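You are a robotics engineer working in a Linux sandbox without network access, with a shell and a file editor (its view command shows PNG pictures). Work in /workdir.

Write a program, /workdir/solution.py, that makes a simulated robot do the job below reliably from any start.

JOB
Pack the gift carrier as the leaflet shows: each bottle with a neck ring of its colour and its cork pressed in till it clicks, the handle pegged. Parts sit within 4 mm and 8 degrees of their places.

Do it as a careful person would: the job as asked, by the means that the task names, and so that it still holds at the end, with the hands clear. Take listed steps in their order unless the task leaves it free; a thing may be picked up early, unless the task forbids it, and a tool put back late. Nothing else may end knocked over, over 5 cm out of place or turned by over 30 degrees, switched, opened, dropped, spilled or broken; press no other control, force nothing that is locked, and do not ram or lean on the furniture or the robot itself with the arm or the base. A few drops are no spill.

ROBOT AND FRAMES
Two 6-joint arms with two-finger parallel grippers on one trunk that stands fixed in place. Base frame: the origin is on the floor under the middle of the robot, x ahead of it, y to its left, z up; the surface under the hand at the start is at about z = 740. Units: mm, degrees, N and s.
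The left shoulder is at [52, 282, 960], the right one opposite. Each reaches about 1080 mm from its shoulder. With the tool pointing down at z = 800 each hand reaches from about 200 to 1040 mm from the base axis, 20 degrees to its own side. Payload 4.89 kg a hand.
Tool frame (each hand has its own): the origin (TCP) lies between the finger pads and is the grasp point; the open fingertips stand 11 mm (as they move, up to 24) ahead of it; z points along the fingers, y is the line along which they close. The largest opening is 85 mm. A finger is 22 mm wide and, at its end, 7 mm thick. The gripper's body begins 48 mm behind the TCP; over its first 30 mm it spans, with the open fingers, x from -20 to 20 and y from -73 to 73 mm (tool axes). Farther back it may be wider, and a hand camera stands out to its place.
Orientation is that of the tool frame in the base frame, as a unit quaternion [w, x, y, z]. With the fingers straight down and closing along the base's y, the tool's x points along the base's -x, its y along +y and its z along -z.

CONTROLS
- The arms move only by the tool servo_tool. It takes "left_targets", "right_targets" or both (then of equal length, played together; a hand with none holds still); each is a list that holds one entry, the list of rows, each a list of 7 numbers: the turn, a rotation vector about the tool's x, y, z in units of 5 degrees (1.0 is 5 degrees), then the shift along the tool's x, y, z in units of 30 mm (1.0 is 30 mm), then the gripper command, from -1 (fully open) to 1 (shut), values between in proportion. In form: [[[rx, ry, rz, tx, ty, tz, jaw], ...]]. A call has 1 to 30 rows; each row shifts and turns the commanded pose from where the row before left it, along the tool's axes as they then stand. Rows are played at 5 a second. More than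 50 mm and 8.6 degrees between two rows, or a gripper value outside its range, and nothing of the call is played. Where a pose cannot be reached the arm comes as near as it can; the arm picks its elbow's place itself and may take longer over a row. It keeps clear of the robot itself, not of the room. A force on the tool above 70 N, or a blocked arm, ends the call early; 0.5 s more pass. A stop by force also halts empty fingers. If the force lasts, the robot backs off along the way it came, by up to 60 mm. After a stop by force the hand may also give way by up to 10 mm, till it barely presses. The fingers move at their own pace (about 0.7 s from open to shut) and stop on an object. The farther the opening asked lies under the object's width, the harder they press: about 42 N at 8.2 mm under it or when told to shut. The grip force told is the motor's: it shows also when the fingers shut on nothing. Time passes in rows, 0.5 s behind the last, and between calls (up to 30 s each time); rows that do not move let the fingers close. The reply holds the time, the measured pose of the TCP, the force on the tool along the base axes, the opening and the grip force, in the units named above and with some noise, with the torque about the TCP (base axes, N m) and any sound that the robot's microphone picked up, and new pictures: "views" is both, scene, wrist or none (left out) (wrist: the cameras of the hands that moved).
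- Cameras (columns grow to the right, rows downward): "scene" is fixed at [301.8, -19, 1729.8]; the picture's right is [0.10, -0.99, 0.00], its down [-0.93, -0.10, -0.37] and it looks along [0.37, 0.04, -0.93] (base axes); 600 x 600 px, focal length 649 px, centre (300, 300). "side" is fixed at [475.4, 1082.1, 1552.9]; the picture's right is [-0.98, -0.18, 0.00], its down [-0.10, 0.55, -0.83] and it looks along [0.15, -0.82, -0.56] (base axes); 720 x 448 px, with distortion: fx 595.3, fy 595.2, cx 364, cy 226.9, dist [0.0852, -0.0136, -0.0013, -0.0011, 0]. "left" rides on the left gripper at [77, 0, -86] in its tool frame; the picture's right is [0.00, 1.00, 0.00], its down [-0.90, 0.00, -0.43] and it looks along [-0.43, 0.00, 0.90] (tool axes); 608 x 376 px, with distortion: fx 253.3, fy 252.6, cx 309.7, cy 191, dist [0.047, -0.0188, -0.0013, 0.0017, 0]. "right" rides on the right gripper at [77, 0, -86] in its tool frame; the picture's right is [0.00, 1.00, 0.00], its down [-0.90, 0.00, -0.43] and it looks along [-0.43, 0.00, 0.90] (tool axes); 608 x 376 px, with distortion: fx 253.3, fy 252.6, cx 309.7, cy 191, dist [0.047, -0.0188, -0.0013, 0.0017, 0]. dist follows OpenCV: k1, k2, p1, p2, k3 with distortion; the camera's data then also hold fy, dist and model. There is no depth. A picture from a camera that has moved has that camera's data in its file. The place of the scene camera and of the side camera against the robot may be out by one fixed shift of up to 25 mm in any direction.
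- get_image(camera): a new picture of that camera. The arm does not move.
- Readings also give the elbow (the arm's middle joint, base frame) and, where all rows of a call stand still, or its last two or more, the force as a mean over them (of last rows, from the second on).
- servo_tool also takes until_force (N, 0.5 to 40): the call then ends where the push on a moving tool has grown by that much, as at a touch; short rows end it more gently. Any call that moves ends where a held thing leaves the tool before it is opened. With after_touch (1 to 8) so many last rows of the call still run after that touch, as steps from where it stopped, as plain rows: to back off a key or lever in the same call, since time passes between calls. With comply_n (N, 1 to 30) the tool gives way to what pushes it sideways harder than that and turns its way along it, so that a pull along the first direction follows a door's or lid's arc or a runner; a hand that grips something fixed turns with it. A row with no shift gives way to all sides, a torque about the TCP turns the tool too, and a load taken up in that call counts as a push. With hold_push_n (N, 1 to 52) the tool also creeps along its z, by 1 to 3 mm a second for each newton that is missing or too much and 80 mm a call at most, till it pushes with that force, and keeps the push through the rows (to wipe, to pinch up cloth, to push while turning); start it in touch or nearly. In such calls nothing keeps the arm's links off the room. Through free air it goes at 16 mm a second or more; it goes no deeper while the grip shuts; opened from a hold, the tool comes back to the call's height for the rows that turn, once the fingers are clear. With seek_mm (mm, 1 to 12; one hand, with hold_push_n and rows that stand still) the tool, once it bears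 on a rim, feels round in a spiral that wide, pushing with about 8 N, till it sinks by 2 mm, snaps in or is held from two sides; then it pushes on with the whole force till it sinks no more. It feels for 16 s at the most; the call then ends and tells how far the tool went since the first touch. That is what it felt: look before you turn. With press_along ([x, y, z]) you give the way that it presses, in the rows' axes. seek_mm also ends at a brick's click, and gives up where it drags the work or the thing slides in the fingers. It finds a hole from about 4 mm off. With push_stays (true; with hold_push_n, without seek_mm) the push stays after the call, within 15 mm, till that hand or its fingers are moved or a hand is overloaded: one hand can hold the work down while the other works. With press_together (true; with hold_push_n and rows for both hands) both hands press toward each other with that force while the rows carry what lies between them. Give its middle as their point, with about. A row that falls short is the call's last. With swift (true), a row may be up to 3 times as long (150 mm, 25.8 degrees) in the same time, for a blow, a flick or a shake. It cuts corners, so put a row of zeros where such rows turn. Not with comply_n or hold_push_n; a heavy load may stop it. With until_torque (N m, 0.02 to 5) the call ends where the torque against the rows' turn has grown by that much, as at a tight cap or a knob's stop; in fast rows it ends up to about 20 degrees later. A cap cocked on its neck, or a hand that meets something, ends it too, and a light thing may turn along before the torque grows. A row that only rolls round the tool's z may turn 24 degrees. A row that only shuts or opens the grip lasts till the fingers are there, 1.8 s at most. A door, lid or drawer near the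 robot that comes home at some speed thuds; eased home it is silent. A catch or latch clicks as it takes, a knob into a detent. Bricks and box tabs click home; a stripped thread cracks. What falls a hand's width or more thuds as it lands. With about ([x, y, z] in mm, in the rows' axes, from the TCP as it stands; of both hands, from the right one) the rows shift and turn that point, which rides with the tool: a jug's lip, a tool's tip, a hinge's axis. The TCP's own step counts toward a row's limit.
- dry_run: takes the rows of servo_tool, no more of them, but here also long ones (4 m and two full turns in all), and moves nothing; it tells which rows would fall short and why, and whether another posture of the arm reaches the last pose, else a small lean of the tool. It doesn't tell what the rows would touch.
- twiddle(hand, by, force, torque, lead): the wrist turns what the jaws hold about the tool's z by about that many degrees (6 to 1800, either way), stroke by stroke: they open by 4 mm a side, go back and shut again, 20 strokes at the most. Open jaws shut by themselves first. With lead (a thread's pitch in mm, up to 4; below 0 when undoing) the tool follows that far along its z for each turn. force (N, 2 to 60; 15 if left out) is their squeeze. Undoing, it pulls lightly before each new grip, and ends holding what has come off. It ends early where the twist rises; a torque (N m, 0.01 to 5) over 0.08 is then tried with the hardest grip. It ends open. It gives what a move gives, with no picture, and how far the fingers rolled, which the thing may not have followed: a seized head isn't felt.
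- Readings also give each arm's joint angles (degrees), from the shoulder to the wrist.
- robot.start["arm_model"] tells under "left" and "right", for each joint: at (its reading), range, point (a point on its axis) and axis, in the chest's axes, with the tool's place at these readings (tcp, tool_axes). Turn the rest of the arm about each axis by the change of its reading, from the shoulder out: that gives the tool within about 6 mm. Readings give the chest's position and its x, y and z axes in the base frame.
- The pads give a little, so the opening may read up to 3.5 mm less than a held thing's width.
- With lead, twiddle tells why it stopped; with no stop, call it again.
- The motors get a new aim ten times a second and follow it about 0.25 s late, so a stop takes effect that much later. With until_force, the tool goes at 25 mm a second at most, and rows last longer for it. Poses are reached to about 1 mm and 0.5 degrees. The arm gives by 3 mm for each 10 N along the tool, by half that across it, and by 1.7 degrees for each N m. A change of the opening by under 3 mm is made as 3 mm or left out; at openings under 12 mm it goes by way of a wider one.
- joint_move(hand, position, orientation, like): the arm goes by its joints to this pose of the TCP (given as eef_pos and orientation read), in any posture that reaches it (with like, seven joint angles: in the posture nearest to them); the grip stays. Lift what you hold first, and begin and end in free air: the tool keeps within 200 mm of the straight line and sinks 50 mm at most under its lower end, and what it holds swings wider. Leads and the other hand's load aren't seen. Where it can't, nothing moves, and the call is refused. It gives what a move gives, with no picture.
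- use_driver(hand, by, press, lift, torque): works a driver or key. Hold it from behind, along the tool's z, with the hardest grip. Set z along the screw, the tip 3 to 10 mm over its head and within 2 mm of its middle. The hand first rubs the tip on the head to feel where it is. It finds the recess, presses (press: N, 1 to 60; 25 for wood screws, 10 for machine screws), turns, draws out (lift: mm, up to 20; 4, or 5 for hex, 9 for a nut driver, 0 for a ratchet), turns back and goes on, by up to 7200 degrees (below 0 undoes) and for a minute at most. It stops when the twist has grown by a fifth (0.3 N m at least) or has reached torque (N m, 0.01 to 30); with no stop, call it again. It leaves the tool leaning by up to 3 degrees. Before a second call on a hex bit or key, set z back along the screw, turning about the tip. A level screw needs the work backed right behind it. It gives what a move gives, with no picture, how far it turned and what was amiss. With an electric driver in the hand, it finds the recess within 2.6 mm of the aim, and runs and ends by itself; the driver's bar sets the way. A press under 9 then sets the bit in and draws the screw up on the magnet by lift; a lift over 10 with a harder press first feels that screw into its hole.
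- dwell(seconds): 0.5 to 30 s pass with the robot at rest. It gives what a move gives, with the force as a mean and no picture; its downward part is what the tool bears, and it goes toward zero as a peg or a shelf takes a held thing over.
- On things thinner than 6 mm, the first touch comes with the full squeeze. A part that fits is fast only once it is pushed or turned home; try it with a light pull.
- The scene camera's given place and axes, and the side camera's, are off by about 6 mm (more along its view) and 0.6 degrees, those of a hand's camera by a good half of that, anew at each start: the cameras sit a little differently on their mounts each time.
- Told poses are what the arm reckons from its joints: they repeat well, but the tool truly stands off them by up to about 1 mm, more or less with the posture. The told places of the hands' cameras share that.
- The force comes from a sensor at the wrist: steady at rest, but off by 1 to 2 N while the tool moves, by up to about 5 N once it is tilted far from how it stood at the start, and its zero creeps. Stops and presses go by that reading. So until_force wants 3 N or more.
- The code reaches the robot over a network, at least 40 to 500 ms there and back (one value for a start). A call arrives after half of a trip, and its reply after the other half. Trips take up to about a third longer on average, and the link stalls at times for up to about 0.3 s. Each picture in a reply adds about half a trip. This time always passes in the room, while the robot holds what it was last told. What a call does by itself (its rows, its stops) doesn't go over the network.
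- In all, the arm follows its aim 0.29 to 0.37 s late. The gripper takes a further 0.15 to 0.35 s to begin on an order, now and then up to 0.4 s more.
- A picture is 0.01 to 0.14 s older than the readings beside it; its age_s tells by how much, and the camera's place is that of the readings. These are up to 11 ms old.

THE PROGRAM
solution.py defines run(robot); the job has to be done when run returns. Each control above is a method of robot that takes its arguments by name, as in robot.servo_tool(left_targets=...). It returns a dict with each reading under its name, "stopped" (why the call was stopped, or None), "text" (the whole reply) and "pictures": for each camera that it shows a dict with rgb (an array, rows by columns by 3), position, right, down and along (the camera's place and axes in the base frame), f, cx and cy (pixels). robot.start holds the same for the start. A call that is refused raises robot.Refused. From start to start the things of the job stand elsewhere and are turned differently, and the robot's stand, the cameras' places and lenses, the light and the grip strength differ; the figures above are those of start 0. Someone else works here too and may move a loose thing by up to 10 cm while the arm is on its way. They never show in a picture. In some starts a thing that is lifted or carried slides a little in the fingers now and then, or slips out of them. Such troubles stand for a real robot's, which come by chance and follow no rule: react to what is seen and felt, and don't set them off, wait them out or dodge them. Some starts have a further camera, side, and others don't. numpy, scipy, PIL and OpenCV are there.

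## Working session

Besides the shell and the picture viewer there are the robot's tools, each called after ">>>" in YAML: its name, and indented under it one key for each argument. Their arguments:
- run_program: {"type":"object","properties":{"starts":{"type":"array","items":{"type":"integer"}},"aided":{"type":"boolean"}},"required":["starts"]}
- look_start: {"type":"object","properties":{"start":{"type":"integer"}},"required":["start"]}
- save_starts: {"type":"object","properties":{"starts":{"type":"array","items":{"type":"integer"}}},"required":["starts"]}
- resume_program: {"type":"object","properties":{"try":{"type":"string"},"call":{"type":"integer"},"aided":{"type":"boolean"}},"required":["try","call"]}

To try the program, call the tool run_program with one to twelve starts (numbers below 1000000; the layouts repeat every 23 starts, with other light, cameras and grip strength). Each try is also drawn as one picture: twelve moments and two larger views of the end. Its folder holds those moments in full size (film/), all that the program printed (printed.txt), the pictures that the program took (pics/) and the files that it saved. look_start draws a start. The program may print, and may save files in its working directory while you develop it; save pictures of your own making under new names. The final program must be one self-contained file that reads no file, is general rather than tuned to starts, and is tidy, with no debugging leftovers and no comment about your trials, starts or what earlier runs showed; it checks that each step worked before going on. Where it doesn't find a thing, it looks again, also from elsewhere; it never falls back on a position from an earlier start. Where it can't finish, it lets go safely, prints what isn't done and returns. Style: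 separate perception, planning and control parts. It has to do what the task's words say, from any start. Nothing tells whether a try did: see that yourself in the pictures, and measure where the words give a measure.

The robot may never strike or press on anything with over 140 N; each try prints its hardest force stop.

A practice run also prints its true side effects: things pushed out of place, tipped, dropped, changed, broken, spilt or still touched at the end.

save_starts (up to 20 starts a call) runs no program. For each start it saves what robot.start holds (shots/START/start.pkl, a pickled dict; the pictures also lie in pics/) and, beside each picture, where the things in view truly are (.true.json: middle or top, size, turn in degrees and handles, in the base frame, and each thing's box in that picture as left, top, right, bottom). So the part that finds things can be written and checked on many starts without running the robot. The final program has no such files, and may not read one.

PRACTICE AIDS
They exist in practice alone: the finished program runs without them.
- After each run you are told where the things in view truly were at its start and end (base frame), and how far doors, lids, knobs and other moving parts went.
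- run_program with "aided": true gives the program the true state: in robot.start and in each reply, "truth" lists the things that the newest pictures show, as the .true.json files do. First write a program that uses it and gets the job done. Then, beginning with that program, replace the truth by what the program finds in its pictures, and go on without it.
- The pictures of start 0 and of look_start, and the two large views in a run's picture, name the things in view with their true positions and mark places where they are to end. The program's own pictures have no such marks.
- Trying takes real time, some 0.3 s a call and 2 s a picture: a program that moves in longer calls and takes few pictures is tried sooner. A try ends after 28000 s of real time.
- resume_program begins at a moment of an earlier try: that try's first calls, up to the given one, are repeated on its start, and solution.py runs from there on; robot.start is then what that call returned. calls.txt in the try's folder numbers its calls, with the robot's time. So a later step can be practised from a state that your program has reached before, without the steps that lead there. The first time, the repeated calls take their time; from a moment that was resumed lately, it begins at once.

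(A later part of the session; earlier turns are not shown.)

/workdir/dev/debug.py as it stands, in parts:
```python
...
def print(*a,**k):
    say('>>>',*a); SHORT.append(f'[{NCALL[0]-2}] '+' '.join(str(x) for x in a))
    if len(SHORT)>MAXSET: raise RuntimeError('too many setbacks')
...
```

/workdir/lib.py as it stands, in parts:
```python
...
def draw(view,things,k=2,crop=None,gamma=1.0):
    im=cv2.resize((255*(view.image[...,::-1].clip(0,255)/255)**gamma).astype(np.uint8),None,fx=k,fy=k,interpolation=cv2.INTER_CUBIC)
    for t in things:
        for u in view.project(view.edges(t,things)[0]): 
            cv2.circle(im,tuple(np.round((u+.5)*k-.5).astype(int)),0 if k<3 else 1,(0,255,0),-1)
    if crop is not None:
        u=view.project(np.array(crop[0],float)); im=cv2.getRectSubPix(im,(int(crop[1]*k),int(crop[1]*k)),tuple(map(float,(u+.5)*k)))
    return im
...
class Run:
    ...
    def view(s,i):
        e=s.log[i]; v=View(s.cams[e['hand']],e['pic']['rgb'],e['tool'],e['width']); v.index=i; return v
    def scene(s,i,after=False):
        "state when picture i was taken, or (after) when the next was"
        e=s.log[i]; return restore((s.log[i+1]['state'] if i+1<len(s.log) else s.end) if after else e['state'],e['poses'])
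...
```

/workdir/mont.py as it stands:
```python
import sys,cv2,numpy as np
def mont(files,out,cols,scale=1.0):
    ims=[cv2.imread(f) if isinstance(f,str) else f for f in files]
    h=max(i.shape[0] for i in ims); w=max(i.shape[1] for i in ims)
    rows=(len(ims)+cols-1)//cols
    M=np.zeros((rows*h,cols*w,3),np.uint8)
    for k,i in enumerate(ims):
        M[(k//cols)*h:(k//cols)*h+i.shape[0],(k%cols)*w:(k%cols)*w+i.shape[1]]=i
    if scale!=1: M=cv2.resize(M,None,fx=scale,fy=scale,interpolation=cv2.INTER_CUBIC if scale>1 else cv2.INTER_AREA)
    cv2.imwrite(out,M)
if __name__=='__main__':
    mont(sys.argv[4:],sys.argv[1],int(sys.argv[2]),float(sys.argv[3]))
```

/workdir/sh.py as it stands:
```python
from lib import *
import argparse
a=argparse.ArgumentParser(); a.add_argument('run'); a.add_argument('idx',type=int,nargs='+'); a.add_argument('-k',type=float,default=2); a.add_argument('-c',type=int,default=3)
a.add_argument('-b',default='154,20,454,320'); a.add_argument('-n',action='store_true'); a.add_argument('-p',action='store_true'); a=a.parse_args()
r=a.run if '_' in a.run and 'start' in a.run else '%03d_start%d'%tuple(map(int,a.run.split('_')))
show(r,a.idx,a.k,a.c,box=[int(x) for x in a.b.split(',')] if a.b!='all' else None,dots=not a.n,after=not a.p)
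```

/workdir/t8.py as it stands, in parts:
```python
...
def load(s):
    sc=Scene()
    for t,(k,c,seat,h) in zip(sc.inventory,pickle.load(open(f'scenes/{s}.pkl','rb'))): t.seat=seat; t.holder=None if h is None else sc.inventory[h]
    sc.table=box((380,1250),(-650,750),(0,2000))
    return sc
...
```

View /workdir/runs/014_start20/film.png

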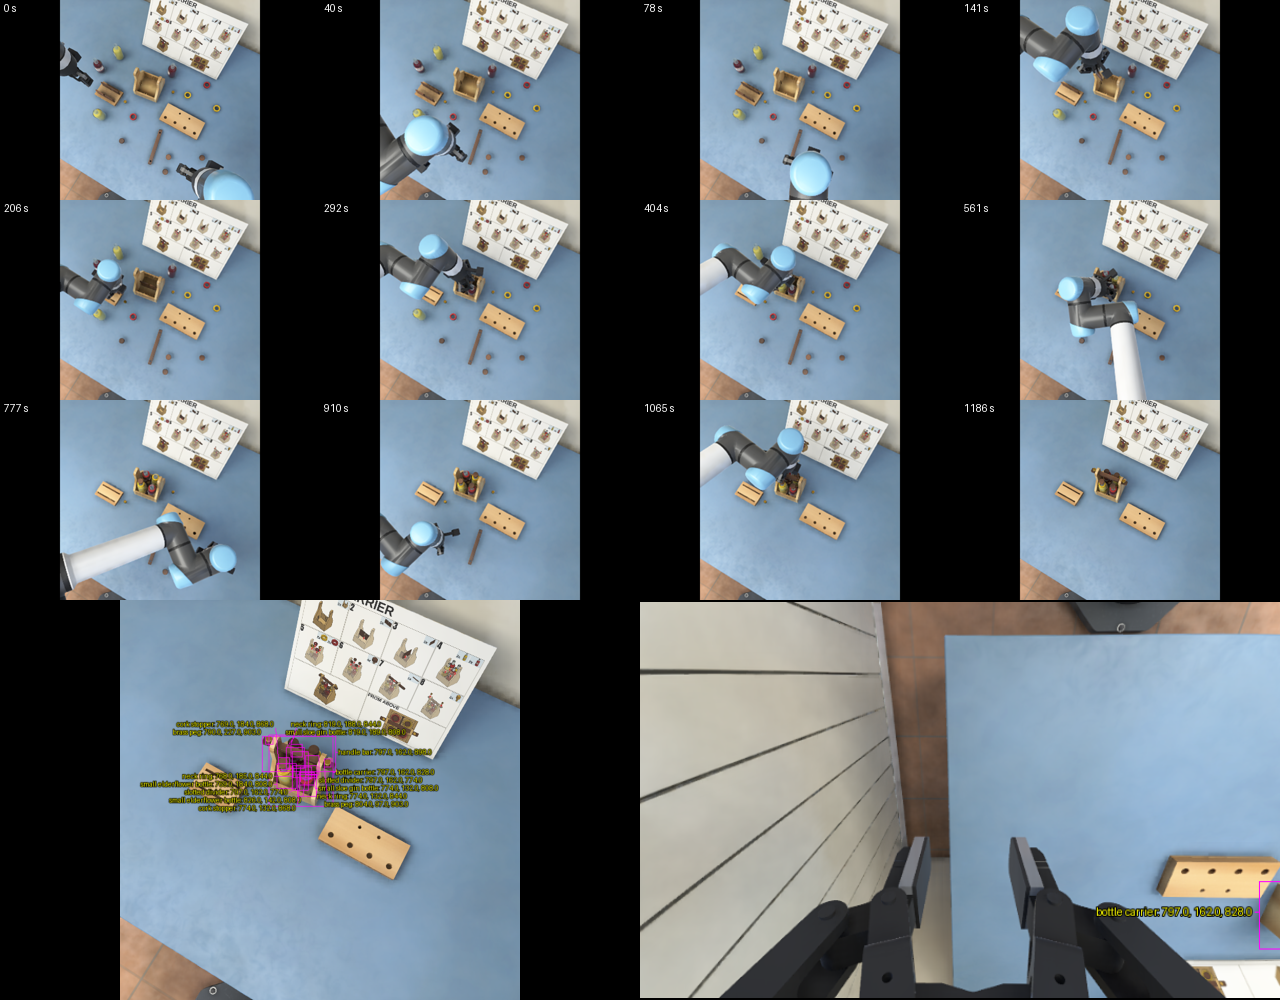

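```bash
cd /workdir && awk '/TAKE cork/{n++} n>=4' runs/014_start20/log.txt | cut -c1-190
```

```text
TAKE cork [512.7 149.4 739.9] call 355 t886 left c1.7 +0/135>+0/112 tip [ 0.   0.  12.5]
    v83 cork ok [-0.5 -0.1  0.   0.  -0.  -0. ] e0.94 c0.78 
    v84 cork ok [0.7 0.5 0.  0.  0.  0. ] e0.77 c0.82 
    feel 363 free [ 0.3 -0.  -0. ] F [-0.3  0.4  0.1] M [-30 -50  20]
    open 0 23.7 grip 30.7 F [-0.2  0.3  0.1]
  LEAVE [817.7 193.6 853.8] on red bottle call 365
    v85 hand  [ 0.2  0.   0.1  0.  -0.  -0. ] e0.69 alt 0.70 [ 0.7  0.4 -2.2] w 23.7 F [-0.5  0.7  0.2] 
    v85 carrier ok [-0.2  0.  -0.1 -0.  -0.   0.2] e0.83 c0.96 ERR[-0.2 -0.9 -0.2] tilt 0/0.2
    v85 bottle ok [-0.4  0.4 -0.1 -0.  -0.   0.2] e0.70 ERR[-0.7 -1.1 -0.3] tilt 0/0.2
    feel 370 free [0.1 0.  0.4] F [0.3 0.6 0.6] M [-90  30  20]
    v86 hand  [ 0.1 -0.1 -0.   0.  -0.   0. ] e0.58 alt 0.59 [ 0.6  0.3 -2.4] w 23.7 F [0.  0.7 0.5] 
    v86 carrier ok [ 0.   0.4  0.1 -0.  -0.   0. ] e0.80 c0.96 ERR[-0.2 -0.5 -0.1] tilt 0/0.2
    v86 bottle ok [-0.2  0.5  0.1 -0.  -0.   0. ] e0.41 ERR[-0.9 -0.6 -0.2] tilt 0/0.2
    feel 373 HIT [ 0.2 -0.4  5.3] F [0.2 0.1 1.7] M [-40 -40   0]
  reached [ 0.5  0.3  2.3  0.1 -0.2  0.1] F [0.2 0.1 1.7]
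    v87 carrier ok [-0.  -0.2 -0.  -0.   0.   0.1] e0.77 c0.96 ERR[-0.2 -0.6 -0.1] tilt 0/0.2
    v87 bottle ok [-0.1 -0.1 -0.  -0.   0.   0.1] unseen ERR[-1.  -0.7 -0.2] tilt 0/0.2
    v87 cork ok [-0.6  0.4  0.  -0.  -0.   0.1] e0.38 
PRESS call 376
    open 0 0.0 grip 22.1 F [-0.2  0.   0.3]
    v88 carrier ok [ 0.3 -0.2 -0.1  0.   0.  -0.2] e0.85 c0.97 ERR[ 0.1 -0.8 -0.3] tilt 0/0.2
    v88 bottle ok [ 0.4 -0.3 -0.1  0.   0.  -0.2] unseen ERR[-0.6 -0.9 -0.4] tilt 0/0.2
    v88 cork ok [ 1.4 -0.1 -0.   0.   0.  -0.2] e0.82 
    feel 383 HIT [ 0.5 -0.4 24.5] F [-0.6  0.   3.6] M [20 30  0]
      ! 384 stopped in row 13 (left hand): the force on the tool changed by as much as was asked; the commanded pose now lies on the row's line, as far along as t | heard: snap 
    feel 384 HIT [ 0.9 -0.5 23.5] F [-0.3  0.4  4.6] M [-10 120  20]
    press True snap F [-0.3  0.4  4.6]
TAKE handle bar [564.2   5.9 739.8] call 385 t953 left c4.0 -20/11>-20/-83 tip [-56.2   0.    6. ]
    v89 handle bar ok [ 0.1  0.1 -0.   0.   0.  -0.2] e0.86 c0.93 ERR[-0.6 -0.1 -0.2] tilt 0/0.0
    v90 handle bar ok [ 0.1  0.  -0.   0.  -0.  -0.1] e0.79 c0.95 ERR[-0.5 -0.  -0.2] tilt 0/0.0
    feel 393 free [ 0.6  0.3 -0.8] F [-0.7 -0.5  0.7] M [ 40 -80  40]
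    open 0 16.1 grip 30.6 F [-0.7 -0.6  0.7]
  LEAVE [793.6 190.2 892.3] on carrier call 395
    v91 hand  [-0.1  0.   0.   0.   0.1  0. ] e0.53 alt 0.60 [-2.   2.9 -0.9] w 16.1 F [-0.7  0.4  0.2] ERR[-0.3  0.3 -0.4] tilt 0/0.3
    v91 carrier ok [ 0.2 -0.4  0.1  0.   0.  -0.3] e0.70 c0.00 ERR[ 0.3 -1.2 -0.2] tilt 0/0.2
    feel 400 free [0.2 0.5 0.1] F [-0.5  0.7  0.8] M [-40 -80  50]
    v92 hand  [-0.1  0.   0.1  0.   0.1  0.1] e0.56 alt 0.66 [-2.8  4.1 -0.6] w 16.1 F [-0.5  0.6  0.6] ERR[ 0.3 -0.4 -0.1] tilt 0/0.3
    v92 carrier ok [0. 0. 0. 0. 0. 0.] unseen ERR[ 0.3 -1.2 -0.2] tilt 0/0.2
    feel 405 free [ 0.6  0.5 -0.3] F [-1.2  1.4 -0.5] M [-180  -60  -70]
    push ok F [-1.3  1.2 -0.6] M [-160  -50  -80]
    v93 hand  [-0.1  0.   0.1  0.   0.1  0. ] e0.57 alt 0.64 [-1.3  2.   0.2] w 16.1 F [-1.3  1.1 -0.6] ERR[-0.5 -0.4 -0.1] tilt 0/0.3
    v93 carrier ok [0. 0. 0. 0. 0. 0.] unseen ERR[ 0.3 -1.2 -0.2] tilt 0/0.2
    feel 410 free [0.7 0.3 1.1] F [-0.2  1.6 -2.3] M [40 10 10]
    push ok F [ 0.1  0.9 -2.8] M [40 30 10]
    v94 hand  [-0.1 -0.1 -0.   0.  -0.   0.1] e0.47 alt 0.51 [-1.8  2.1 -1.5] w 16.1 F [ 0.1  0.7 -2.7] ERR[-0.1 -0.   0.3] tilt 1/0.1
    v94 carrier ok [ 0.7 -0.1  0.2  0.  -0.  -0.4] e0.74 c0.95 ERR[ 0.  -1.3  0. ] tilt 0/0.2
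    feel 415 HIT [-0.2  8.7  1.2] F [0.1 0.5 0.1] M [-40  30 -20]
    push BLOCKED F [0.1 0.5 0.1] M [-40  30 -20]
    feel 419 free [0.7 0.7 0.4] F [-1.   3.7 -1.1] M [-120  -50  -10]
    push BLOCKED F [-1.   3.6 -1. ] M [-130  -70   10]
    feel 424 HIT [-0.7 12.5  1.1] F [-0.5 -0.3  2.1] M [-200 -140   60]
    push BLOCKED F [-0.5 -0.3  2.1] M [-200 -140   60]
    feel 428 HIT [-2.1 16.3 -1.4] F [-0.5  0.6  1.3] M [-110  -30  -10]
    push BLOCKED F [-0.5  0.6  1.3] M [-110  -30  -10]
    feel 432 free [ 0.3 -0.1 -0.6] F [-0.8  0.7 -0.3] M [  20 -120   60]
    push ok F [-0.9  0.5 -0.4] M [ -50 -140   50]
  reached [ 0.1 -1.4 -0.7 -0.   0.1  0.3] F [-0.9  0.5 -0.4]
    v95 carrier ok [ 0.2 -5.4  0.1  0.  -0.   0.7] e0.74 c0.92 ERR[ 0.2 -0.7  0.1] tilt 0/0.2
    v95 handle bar ok [ 0.7 -6.3  0.2 -0.  -0.   0.7] e0.42 ERR[ 0.1 -6.7  0.7] tilt 0/0.2
CENTRE call 436
    v96 carrier ok [-0.3  0.2 -0.2  0.  -0.  -0.1] e0.77 c0.00 ERR[-0.1 -0.5 -0.1] tilt 0/0.2
    v96 handle bar ok [-0.3  4.3 -0.2  0.  -0.  -0.3] e0.62 ERR[-0.2 -2.4  0.5] tilt 0/0.2
    v97 carrier ok [-0.1  0.1 -0.2  0.  -0.   0.1] e0.76 c0.90 ERR[-0.2 -0.3 -0.2] tilt 0/0.2
    v97 handle bar ok [-0.2  1.7 -0.2 -0.  -0.  -0. ] e0.64 ERR[-0.4 -0.7  0.3] tilt 0/0.2
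    feel 445 free [ 0.3  0.9 -0.4] F [-0.6 -0.7  0.9] M [  70 -100    0]
    open 0 16.1 grip 30.6 F [-0.6 -0.6  1.2]
    v98 hand  [ 0.3  0.1  0.1 -0.  -0.   0. ] e0.58 alt 0.62 [-0.   1.6  0.8] w 16.1 F [-0.5 -0.6  1.3] ERR[-0.1 -0.4  0.2] tilt 0/0.5
    v98 carrier ok [ 0.1  0.1  0.1  0.  -0.   0.1] e0.77 c0.00 ERR[-0.  -0.2 -0.1] tilt 0/0.2
    feel 448 free [ 0.1 -0.4 -0.1] F [-0.1  0.2  1.3] M [-70 -20   0]
    v99 hand  [ 0. -0.  0.  0. -0. -0.] e0.53 alt 0.56 [-0.5  2.   1.1] w 16.1 F [ 0.  -0.1  1. ] ERR[-0.1 -1.   0.3] tilt 0/0.5
    v99 carrier ok [-0.1 -0.3 -0.   0.   0.  -0.2] e0.71 c0.00 ERR[-0.1 -0.5 -0.1] tilt 0/0.2
    v100 carrier ok [-0.  -0.1 -0.   0.  -0.   0. ] e0.74 c0.00 ERR[-0.1 -0.6 -0.2] tilt 0/0.2
    v100 handle bar ok [-0.5  1.2 -0.1  0.  -0.   0. ] e0.57 ERR[-0.5  0.2  0.4] tilt 0/0.1
  centred [ -0.8  -0.3 152.5   0.    0.   -0. ]
TAKE peg [675.2 231.3 739.8] call 452 t1078 left c4.6 +10/45>+10/-84 tip [-7.5  0.  19.5]
    v101 peg ok [ 0.2 -0.2 -0.   0.  -0.   0. ] e0.73 c0.81 ERR[-0.6 -0.9 -0.7] tilt 0/0.0
    v102 peg ok [ 0.1  0.1 -0.   0.  -0.   0. ] e0.73 c0.86 ERR[-0.5 -0.8 -0.8] tilt 0/0.0
    feel 460 free [-0.5  0.1 -0.6] F [ 0.2 -0.3  0.7] M [40  0 20]
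    open 0 14.0 grip 30.7 F [-0.1 -0.3  0.7]
  LEAVE [789.  227.8 887.7] on handle bar call 462
    v103 hand SLID [-1.3 -0.1  2.8  0.  -1.9  0. ] e0.50 alt 0.76 [-1.3  2.8 -1.9] w 14.0 F [-0.5 -1.4  0.9] ERR[-0.3 -1.4 -2.8] tilt 2/2.1
>>> Setback: the peg has slid in the fingers.
  LEAVE [789.  227.8 887.7] on handle bar call 465
    v104 hand  [ 0. -0.  0.  0.  0.  0.] e0.58 alt 0.53 [-3.9 -5.4 -1.7] w 14.0 F [ 0.3 -0.7  0.9] ERR[ 0.4 -1.7 -3.3] tilt 2/0.3
    v104 carrier ok [-0.1  0.1  0.  -0.  -0.  -0.1] e0.80 c0.00 ERR[-0.2 -0.6 -0.2] tilt 0/0.2
    v104 handle bar ok [ 0.  -0.9 -0.  -0.  -0.  -0.1] e0.65 ERR[-0.5 -0.7  0.3] tilt 0/0.1
    feel 470 free [-0.4  0.3 -0. ] F [-0.6 -0.5  1.1] M [ 40 -80  10]
    v105 hand  [ 0.1 -0.   0.   0.  -0.   0. ] e0.44 alt 0.56 [-2.8 -6.6 -2. ] w 14.0 F [-0.7 -0.7  1.2] ERR[-0.2 -1.8 -3.8] tilt 2/0.3
    v105 carrier ok [ 0.1 -0.2  0.1  0.  -0.   0.1] e0.87 c0.00 ERR[-0.1 -0.7 -0.1] tilt 0/0.2
    v105 handle bar ok [ 0.1 -0.3  0.   0.  -0.   0.1] e0.52 ERR[-0.4 -1.   0.4] tilt 0/0.1
    feel 473 free [0.3 0.  1.7] F [ 0.4 -0.3  4.4] M [20 70 30]
  reached [ 0.1  0.5 -1.3  0.2 -0.1  0.1] F [ 0.4 -0.3  4.4]
    v106 carrier ok [-0.1  0.1  0.1  0.  -0.  -0.1] e0.81 c0.00 ERR[-0.2 -0.6 -0. ] tilt 0/0.1
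    v106 handle bar ok [-0.2  0.5  0.1  0.  -0.   0. ] e0.69 ERR[-0.6 -0.6  0.4] tilt 0/0.1
    v106 peg ok [-0.   0.6  0.   0.  -0.   0. ] e0.65 ERR[ 0.6 -0.9 -1.7] tilt 0/0.1
TAKE peg [826.5  56.8 739.5] call 476 t1138 left c5.8 +10/-120>+10/-84 tip [ 5.  0. 18.]
    v107 peg ok [ 0.2 -0.3 -0.  -0.   0.   0. ] e0.71 c0.87 ERR[-0.3 -0.5 -1. ] tilt 0/0.0
    v108 peg ok [ 0.5 -0.   0.   0.  -0.   0. ] e0.73 c0.90 ERR[ 0.2 -0.5 -1. ] tilt 0/0.0
    feel 483 free [ 0.5 -0.5  0.4] F [-0.4  0.4  1.1] M [-120  -50  -10]
    open 0 14.0 grip 30.3 F [-0.5  0.1  1.2]
  LEAVE [803.9  95.9 888.1] on handle bar call 485
    v109 hand  [ 0.3  0.   0.1  0.  -0.   0. ] e0.53 alt 0.51 [  1.4   3.3 -11.9] w 14.0 F [-0.1 -1.1  0.5] ERR[ 0.6 -0.1 -1. ] tilt 2/0.4
    v109 carrier ok [-0.  -0.1 -0.1 -0.   0.   0.1] e0.85 c0.93 ERR[-0.3 -0.7 -0.2] tilt 0/0.2
    v109 handle bar ok [ 0.   0.  -0.2 -0.   0.   0.2] e0.73 ERR[-0.5 -0.5  0.3] tilt 0/0.1
    feel 490 free [-0.2 -0.3  0.8] F [-0.1 -0.1  0.9] M [ 10 -20   0]
    v110 hand  [ 0.2  0.  -0.   0.  -0.   0. ] e0.60 alt 0.67 [ 2.2 -2.  -1.8] w 14.0 F [-0.2 -0.3  0.9] ERR[-0.1 -0.3 -0.7] tilt 2/0.4
    v110 carrier ok [ 0.1  0.  -0.2  0.  -0.  -0.1] e0.84 c0.00 ERR[-0.1 -0.7 -0.3] tilt 0/0.2
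    v110 handle bar ok [ 0.2  0.1 -0.2  0.  -0.  -0. ] e0.69 ERR[-0.4 -0.4  0.1] tilt 0/0.1
    feel 493 HIT [-0.3  0.4  4.5] F [-0.3 -0.9  2.2] M [100 -40  20]
  reached [-0.3 -0.2  1.5 -0.  -0.1 -0.2] F [-0.3 -0.9  2.2]
    v111 carrier ok [ 0.1  0.1 -0.1 -0.  -0.   0. ] e0.84 c0.93 ERR[-0.1 -0.6 -0.4] tilt 0/0.2
    v111 handle bar ok [ 0.1  0.4 -0.1 -0.  -0.  -0.2] e0.70 ERR[-0.3 -0.  -0.1] tilt 0/0.2
    v111 peg ok [ 0.7  0.5 -0.1 -0.   0.  -0.2] e0.49 ERR[ 0.7 -0.1 -1.9] tilt 0/0.2
```

```bash
cd /workdir && python3 sh.py 14_20 92 93 94 95 -k 2 -c 2 -b 140,0,470,300; grep -n -A12 'TAKE red bottle' runs/014_start1/log.txt | sed -n 14,40p | cut -c1-170; echo; awk '/TAKE handle/{n++} n>=1' runs/014_start15/log.txt | cut -c1-170 | head -75; python3 - <<'EOF'
import json,glob
for t in json.load(open(sorted(glob.glob('/workdir/shots/0/pics/*scene.true.json'))[0]))[:30] if isinstance(json.load(open(sorted(glob.glob('/workdir/shots/0/pics/*scene.true.json'))[0])),list) else []:
    if 'peg' in t['name'] or 'cork' in t['name']: print({k:t[k] for k in t if k in('name','centre','size')})
EOF
```

```text
--
55:TAKE red bottle [579.3 155.9 739.7] call 103 t272 left c1.7 +0/-165>+0/-76 tip [  0.    0.  100.5]
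56-    v30 bottle GONE [0. 0. 0. 0. 0. 0.] e0.32 c0.25 ERR[-0.7 -0.1 -0.3] tilt 0/0.0
57->>> Setback: the red bottle is not where it was.
58-  search 3 [('red bottle', [579.0, 156.0, 800.0], np.float64(1.0))]
59:TAKE red bottle [579.5 155.8 739.9] call 116 t315 left c1.7 +0/-165>+0/-76 tip [  0.    0.  100.5]
60-    v34 bottle GONE [0. 0. 0. 0. 0. 0.] e0.35 c0.26 ERR[-0.5 -0.2 -0.1] tilt 0/0.0
61->>> Setback: the red bottle is not where it was.
62-  search 3 [('red bottle', [579.0, 156.0, 800.0], np.float64(1.0))]
63:TAKE red bottle [579.5 155.8 739.9] call 127 t350 left c1.7 +0/135>+0/-76 tip [  0.    0.  100.5]
64-    v38 bottle ok [ 0.3  0.   0.  -0.  -0.  -0. ] e0.48 c0.52 ERR[-0.2 -0.2 -0.1] tilt 0/0.0
65-    v39 bottle GONE [0. 0. 0. 0. 0. 0.] e0.33 c0.41 ERR[-0.2 -0.2 -0.1] tilt 0/0.0
66->>> Setback: the red bottle is not where it was.
67-  search 3 [('red bottle', [579.0, 155.0, 800.0], np.float64(1.0))]
68:TAKE red bottle [579.1 155.5 740. ] call 141 t386 left c1.7 +0/-165>+0/-76 tip [  0.    0.  100.5]
69-    v43 bottle GONE [0. 0. 0. 0. 0. 0.] e0.35 c0.26 ERR[-0.9 -0.5 -0. ] tilt 0/0.0
70->>> Setback: the red bottle is not where it was.
71-  search 3 [('red bottle', [579.0, 156.0, 800.0], np.float64(1.0))]
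72:TAKE red bottle [579.3 155.8 740. ] call 152 t420 left c1.7 +0/135>+0/-76 tip [  0.    0.  100.5]
73-    v47 bottle ok [ 0.3 -0.2  0.  -0.  -0.  -0. ] e0.49 c0.52 ERR[-0.4 -0.4 -0. ] tilt 0/0.0
74-    v48 bottle GONE [0. 0. 0. 0. 0. 0.] e0.39 c0.41 ERR[-0.4 -0.4 -0. ] tilt 0/0.0
75->>> Setback: the red bottle is not where it was.
76-  search 3 [('red bottle', [579.0, 156.0, 800.0], np.float64(1.0))]
77:TAKE red bottle [579.4 155.6 739.9] call 166 t457 left c1.7 +0/-165>+0/-76 tip [  0.    0.  100.5]
78-    v52 bottle GONE [0. 0. 0. 0. 0. 0.] e0.35 c0.26 ERR[-0.6 -0.4 -0.1] tilt 0/0.0
79->>> Setback: the red bottle is not where it was.
80-  search 3 [('red bottle', [580.0, 156.0, 800.0], np.float64(1.0))]

TAKE handle bar [ 893.  -170.5  739.6] call 402 t961 right c4.3 -20/93>-20/100 tip [56.2 -0.   6. ]
    v93 handle bar ok [ 0.3  0.5 -0.  -0.  -0.   0. ] e0.92 c0.92 ERR[ 0.4  0.9 -0.4] tilt 0/0.0
    v94 handle bar ok [-0.4  0.1 -0.1  0.   0.  -0.1] e0.83 c0.94 ERR[-0.   1.1 -0.5] tilt 0/0.0
    feel 412 free [-0.1  0.  -0.8] F [0.1 0.  0.3] M [  0   0 -30]
    open 0 16.0 grip 41.8 F [0.2 0.1 0.2]
  LEAVE [830.   83.6 892.3] on carrier call 414
    v95 hand  [-0.5  0.  -0.1  0.   0.   0. ] e0.32 alt 0.33 [ 0.2  1.3 -7.9] w 16.0 F [ 1.1 -0.2 -0.7] ERR[-0.5  1.8 -0.2] tilt 0/0.2
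    v95 carrier ok [0. 0. 0. 0. 0. 0.] unseen ERR[-0.8 -0.4 -0.2] tilt 0/0.3
    feel 419 free [-0.5  0.7 -0.2] F [ 0.9 -0.2  0. ] M [ 20 110  30]
    v96 hand  [-0.1  0.1 -0.  -0.  -0.  -0. ] e0.44 alt 0.49 [-0.1  0.8 -2. ] w 16.0 F [ 0.7 -0.2 -0. ] ERR[-0.8  2.  -0.4] tilt 0/0.2
    v96 carrier ok [0. 0. 0. 0. 0. 0.] unseen ERR[-0.8 -0.4 -0.2] tilt 0/0.3
    feel 424 free [0.9 0.2 0. ] F [ 0.8 -0.4 -0.3] M [ 70  80 -20]
    push ok F [ 0.9 -0.6 -0.4] M [120 110 -10]
    v97 hand  [ 0.   0.   0.1 -0.   0.1 -0. ] e0.56 alt 0.69 [-1.5  3.3  0.1] w 16.0 F [ 0.9 -0.6 -0.5] ERR[-0.8  1.2 -0.4] tilt 0/0.1
    v97 carrier ok [0. 0. 0. 0. 0. 0.] unseen ERR[-0.8 -1.4 -0.2] tilt 0/0.3
    feel 429 free [0.4 0.7 0.8] F [ 0.4 -0.3 -0.7] M [ 50  20 -20]
    push ok F [ 0.6 -0.3 -0.6] M [ 70  70 -10]
    v98 hand  [-0.  0.  0.  0.  0.  0.] e0.62 alt 0.63 [-0.9  2.3 -0.8] w 16.0 F [ 0.6 -0.3 -0.5] ERR[-1.1  1.2 -0.3] tilt 0/0.1
    v98 carrier ok [ 0.4  1.9  0.4 -0.  -0.  -0.2] e0.73 c0.00 ERR[-0.4  0.5  0.2] tilt 0/0.3
    feel 434 free [0.7 0.3 0.4] F [ 0.4 -0.6 -1.2] M [ 60 120  50]
    push ok F [ 0.8 -0.3 -1. ] M [ 30 120  30]
  reached [-0.   0.6  0.2  0.1 -0.1  0.1] F [ 0.8 -0.3 -1. ]
    v99 carrier ok [ 0.   0.9  0.1 -0.   0.   0.2] e0.74 c0.84 ERR[-0.4  0.5  0.3] tilt 0/0.2
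    v99 handle bar ok [ 0.4 -1.1  0.1 -0.  -0.   0.3] e0.67 ERR[-0.8  0.6  0.8] tilt 0/0.2
CENTRE call 438
    v100 carrier ok [-0.4 -1.4 -0.1  0.   0.  -0.1] e0.80 c0.00 ERR[-0.8 -1.   0.2] tilt 0/0.3
    v100 handle bar ok [-0.7 -0.5 -0.2  0.   0.  -0.1] e0.64 ERR[-1.5  0.1  0.6] tilt 0/0.3
    v101 carrier ok [-0.1  0.1 -0.   0.   0.  -0. ] e0.80 c0.00 ERR[-0.9 -0.9  0.2] tilt 0/0.3
    v101 handle bar ok [-0.1  0.1 -0.1  0.   0.  -0. ] e0.64 ERR[-1.6  0.2  0.5] tilt 0/0.3
    feel 448 free [ 0.3  0.3 -0.5] F [ 1.1 -0.1  0.1] M [ 50 200  20]
    open 0 16.0 grip 41.8 F [ 0.8 -0.2  0.2]
    v102 hand  [-0.1 -0.2  0.  -0.  -0.  -0.1] e0.52 alt 0.60 [-2.4  0.5 -2. ] w 16.0 F [ 0.7 -0.2  0.2] ERR[-0.5  0.1  0.5] tilt 0/0.3
    v102 carrier ok [ 0.  -0.1 -0.1  0.   0.   0. ] e0.76 c0.00 ERR[-0.9 -1.   0.1] tilt 0/0.3
    feel 451 free [-0.5 -0.  -0.5] F [ 1.5 -0.3 -0.4] M [ 60 210 -10]
    v103 hand SLID [-1.3 -0.1  0.4 -0.  -0.8 -0. ] e0.45 alt 0.65 [-1.3  0.4 -0.8] w 16.0 F [ 1.8 -0.2  0. ] ERR[-1.  -1.2 -0. ] tilt 0/0.6
    v103 carrier ok [-0.  -0.2 -0.   0.   0.  -0. ] e0.81 c0.00 ERR[-0.9 -1.2  0.1] tilt 0/0.3
    feel 453 free [-0.6  0.  -0.5] F [ 1.4 -0.3 -0.1] M [ 40 150 -20]
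    v104 hand  [-0. -0.  0. -0.  0. -0.] e0.67 alt 0.67 [-0.   0.2  0.1] w 16.0 F [ 1.4 -0.2 -0.2] ERR[-1.4 -1.4  0.1] tilt 0/0.6
    v104 carrier ok [-0.  -0.1  0.   0.  -0.  -0. ] e0.81 c0.00 ERR[-0.9 -1.3  0.1] tilt 0/0.3
    v105 carrier ok [ 0.1  0.4 -0.1  0.  -0.  -0. ] e0.82 c0.00 ERR[-0.8 -0.9  0. ] tilt 0/0.3
    v105 handle bar ok [-0.1  0.2 -0.2  0.  -0.   0.1] e0.64 ERR[-1.2 -1.1  0.6] tilt 0/0.3
  centred [ -0.2  -0.2 152.6   0.   -0.    0.1]
TAKE peg [756.    5.8 739.7] call 457 t1074 left c4.7 +10/-90>+10/100 tip [ 7.5 -0.  19.5]
    v106 peg ok [  -0.5   -3.6    0.3    0.  -180.    -0. ] e0.49 c0.89 ERR[-0.5 -2.8 -0.5] tilt 0/0.0
>>> Setback: the peg has moved.
TAKE peg [598.8  15.3 739.9] call 461 t1090 left c4.7 +10/15>+10/100 tip [ 7.5 -0.  19.5]
    v107 peg ok [ 0.7 -0.8 -0.   0.  -0.   0. ] e0.77 c0.85 ERR[ 0.5 -0.5 -0.6] tilt 0/0.0
    v108 peg GONE [0. 0. 0. 0. 0. 0.] e0.33 c0.00 
>>> Setback: the peg is not where it was.
  search 3 [('peg', [673.0, 69.0, 754.0], np.float64(-1.0))]
>>> Setback: the peg cannot be reached.
>>> Setback: the peg cannot be reached.
>>> Setback: the peg cannot be reached.
Traceback (most recent call last):
  File "solution.py", line 1836, in pack
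    self.advance(waiting)
    ~~~~~~~~~~~~^^^^^^^^^
  File "solution.py", line 1827, in advance
    raise Setback(f"the {waiting[0]} cannot be {'reached' if waiting[0].is_found else 'found'}")
<run_path>.Setback: the peg cannot be reached

During handling of the above exception, another exception occurred:

Traceback (most recent call last):
  File "solution.py", line 1919, in run
    try: _run(robot)
         ~~~~^^^^^^^
  File "solution.py", line 1846, in run
    if not job.pack(kind):
           ~~~~~~~~^^^^^^
  File "solution.py", line 1838, in pack
    print(f"Setback: {setback}.")
    ~~~~~^^^^^^^^^^^^^^^^^^^^^^^^
  File "solution.py", line 1858, in print
    if len(SHORT)>MAXSET: raise RuntimeError('too many setbacks')
```

View /workdir/v/a.png

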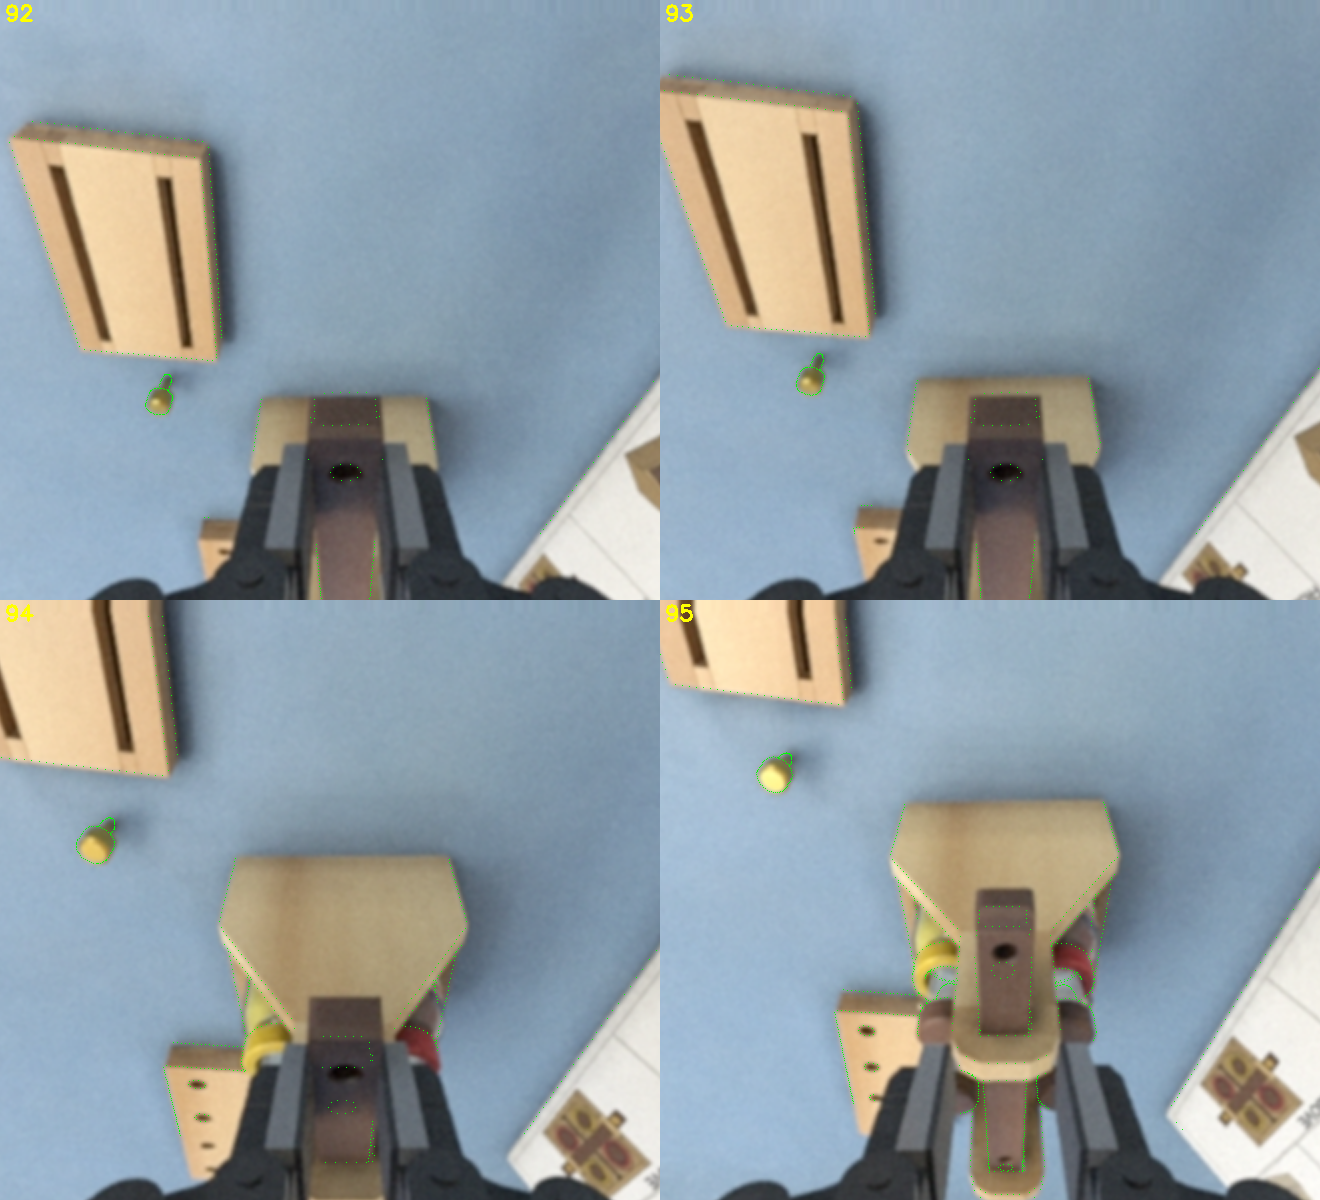

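```bash
cd /workdir && cat > t22.py <<'EOF'
from lib import *
o=[]
for name,i,p,size in (('014_start15',106,(756,5,754),60),('014_start15',107,(599,15,754),60),('014_start15',108,(599,15,754),60),('014_start15',109,(673,68,754),60),('014_start15',110,(673,68,754),60),('014_start15',111,(673,68,754),60),('014_start1',30,(580,156,800),140),('014_start1',38,(580,156,800),140),('014_start1',39,(580,156,800),200)):
    r=Run(name); v=r.view(i); k=360/size
    im=draw(v,r.scene(i,True).things if 'start15' in name else r.scene(i,False).things,k,crop=(p,size),gamma=.8); cv2.putText(im,str(i),(5,20),0,.7,(0,255,255),2); o.append(im)
mont(o,'v/a.png',3)
EOF
python3 t22.py; ls shots/0 shots/0/pics; python3 -c "
import json,glob
d=json.load(open(sorted(glob.glob('/workdir/shots/0/**/*scene.true.json',recursive=True))[0]))
d=d if isinstance(d,list) else list(d.values())[-1]
for t in d:
    if 'peg' in t['name'] or 'cork' in t['name']: print(t)
" | cut -c1-250 | head -3
```

```text
shots/0:
pics
start.pkl

shots/0/pics:
000_left.json
000_left.png
000_left.true.json
000_right.json
000_right.png
000_right.true.json
000_scene.json
000_scene.png
000_scene.true.json
000_side.json
000_side.png
000_side.true.json
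{'name': 'brass peg', 'centre': [905.0, -105.0, 754.0], 'size': [14.0, 14.0, 28.0], 'yaw': -73.0, 'tilt': 0, 'foot_top_z': [740.0, 767.0], 'box': [382, 182, 391, 194]}
{'name': 'brass peg', 'centre': [527.0, 16.0, 754.0], 'size': [14.0, 14.0, 28.0], 'yaw': -99.0, 'tilt': 0, 'foot_top_z': [740.0, 767.0], 'box': [290, 390, 299, 400]}
{'name': 'cork stopper', 'centre': [838.0, 18.0, 753.0], 'size': [24.0, 24.0, 26.0], 'yaw': -101.0, 'tilt': 0, 'foot_top_z': [740.0, 766.0], 'box': [305, 207, 319, 223]}
```

View /workdir/v/a.png

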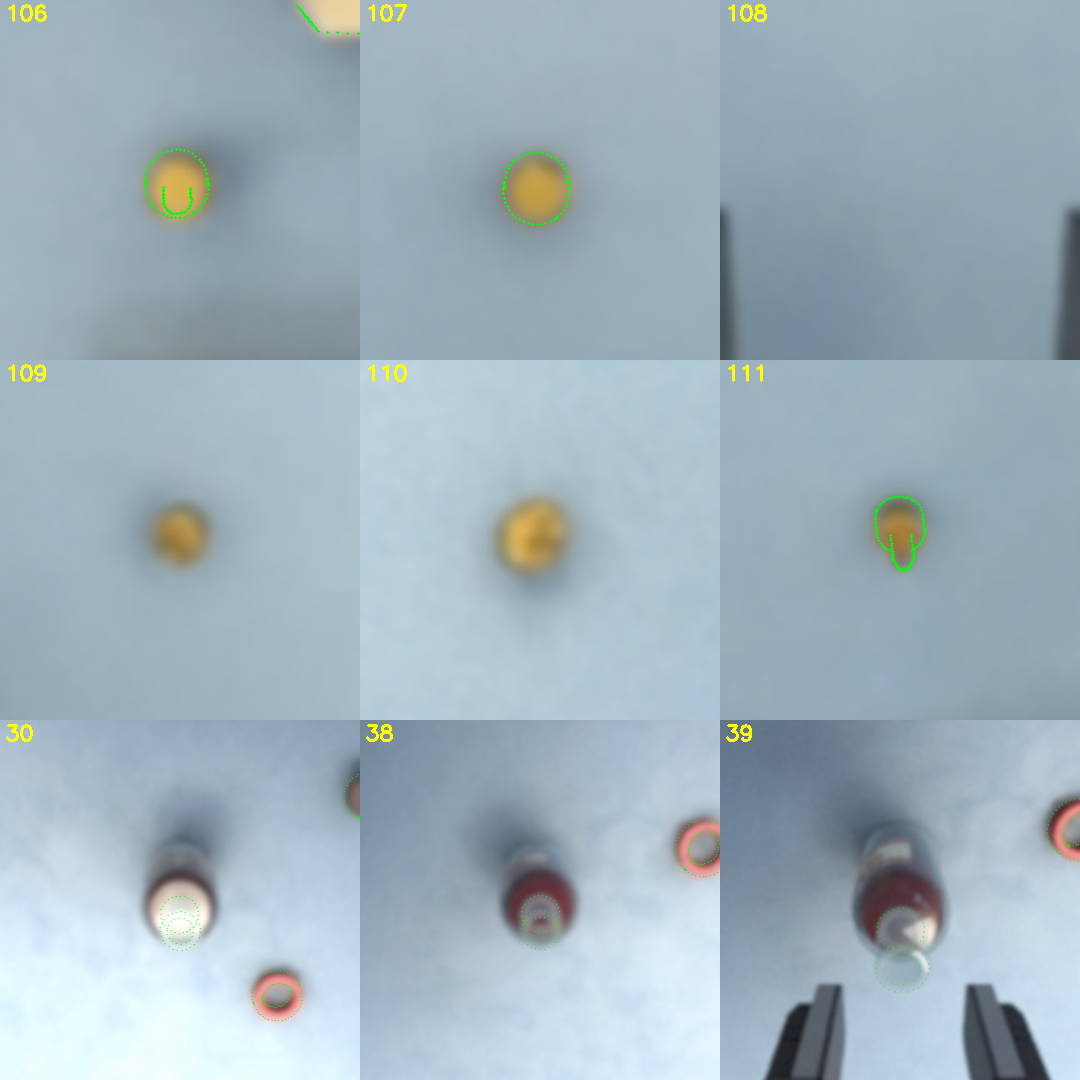

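```bash
cd /workdir && python3 - <<'EOF'
from lib import *
r=Run('014_start15')
for i in (106,107,108,109,110,111):
    print(i,[(u['centre'],u['tilt'],u['yaw']) for u in r.log[i]['truth'] or [] if 'peg' in u['name']])
EOF
grep -v '^    \(feel\|open\)' runs/014_start18/log.txt | awk '/TAKE yellow/{n++} n>=1' | cut -c1-210 | head -12; grep -B3 -A2 SLID runs/014_start15/log.txt | cut -c1-170 | head -14; sed -n 455,468p runs/014_start15/calls.txt | cut -c1-150
```

```text
106 [([599.0, 15.0, 754.0], 0, -178.0), ([756.0, 5.0, 754.0], 0, 76.0)]
107 [([599.0, 15.0, 754.0], 0, -178.0), ([756.0, 5.0, 754.0], 0, 76.0)]
108 [([673.0, 68.0, 754.0], 180, 54.0), ([756.0, 5.0, 754.0], 0, 76.0)]
109 [([673.0, 68.0, 754.0], 180, 54.0), ([756.0, 5.0, 754.0], 0, 76.0)]
110 [([673.0, 68.0, 754.0], 180, 54.0), ([756.0, 5.0, 754.0], 0, 76.0)]
111 [([673.0, 68.0, 754.0], 180, 54.0), ([756.0, 5.0, 754.0], 0, 76.0)]
TAKE yellow bottle [926.9 285.1 739.9] call 126 t351 left c1.2 +10/150>+10/-107 tip [  2.4  -0.6 103.5]
    v35 bottle ok [ 0.2  0.2 -0.   0.  -0.   0. ] e0.46 c0.85 ERR[ 0.1  0.3 -0.1] tilt 0/0.0
    v36 bottle ok [-0.4  0.1  0.   0.  -0.   0. ] e0.33 c0.78 ERR[-0.3  0.4 -0. ] tilt 0/0.0
  LEAVE [798.5 256.7 748.4] on carrier call 137
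      ! 138 stopped in row 5 (left hand): the held thing left the tool; the commanded pose is now the measured one |  
>>> Setback: the left hand was stopped on its way: stopped in row 5 (left hand): the held thing left the tool; the commanded pose is now the measured one.
>>> Setback: the yellow bottle has slipped out of the fingers.
  search 3 ['yellow bottle']
  search 6 [('yellow bottle', [940.0, 326.0, 800.0], np.float64(1.0))]
TAKE yellow bottle [940. 326. 740.] call 153 t429 left c1.2 +20/135>+20/-107 tip [  2.4  -0.6 103.5]
    v43 bottle GONE [0. 0. 0. 0. 0. 0.] e0.28 c0.42 
>>> Setback: the yellow bottle is not where it was.
    v37 hand  [-0.2  0.  -0.   0.  -0.   0. ] e0.27 alt 0.35 [ 3.5 -6.1 -1.2] w 18.3 F [ 0.4 -0.1 -1.5] ERR[-0.8 -2.7  0.6] tilt 0/0.4
    v37 carrier ok [ 0.2  0.5  0.1 -0.  -0.  -0.2] e0.79 c0.88 ERR[-0.6 -0.3 -0.6] tilt 0/0.4
    feel 143 free [-0.  -0.2 -0. ] F [ 0.8 -1.  -0.9] M [-30  90  50]
    v38 hand SLID [ 2.6 -0.  -0.6  0.   0.3  0. ] e0.25 alt 0.40 [ 2.6 -0.6  0.3] w 18.3 F [ 0.8 -0.9 -1.2] ERR[-0.3  0.   1.4] tilt 0/0.6
>>> Setback: the yellow bottle has slid in the fingers.
  LEAVE [797.6 127.9 747.5] on carrier call 144
--
    v75 carrier ok [-0.5  0.7 -0.  -0.  -0.   0. ] e0.79 c0.00 ERR[-1.3  0.1 -0.1] tilt 0/0.3
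    v75 bottle ok [-0.4  0.7 -0.  -0.  -0.   0. ] unseen ERR[-1.   0.2 -0.3] tilt 0/0.3
    feel 313 free [ 0.5 -0.3 -0.9] F [-0.6  0.6 -1.3] M [-160 -100   30]
    v76 hand SLID [-4.8  0.1  6.1  0.  -1.3  0. ] e0.48 alt 0.78 [-4.8  6.1 -1.3] w 23.7 F [-0.7  0.7 -1.4] ERR[-0.8 -1.1 -8.1] tilt 0/1.6
>>> Setback: the cork has slid in the fingers.
  LEAVE [805.9  80.  853.7] on red bottle call 314
--
455 1071.7 s servo_tool
456 1073.5 s servo_tool
457 1074.5 s servo_tool
458 1085.5 s servo_tool
459 1087.3 s servo_tool
460 1088.7 s servo_tool
461 1089.7 s servo_tool
462 1108.0 s servo_tool
463 1109.0 s servo_tool
464 1110.0 s servo_tool
465 1112.1 s servo_tool
466 1113.1 s servo_tool
467 1115.2 s servo_tool
468 1118.4 s servo_tool
```

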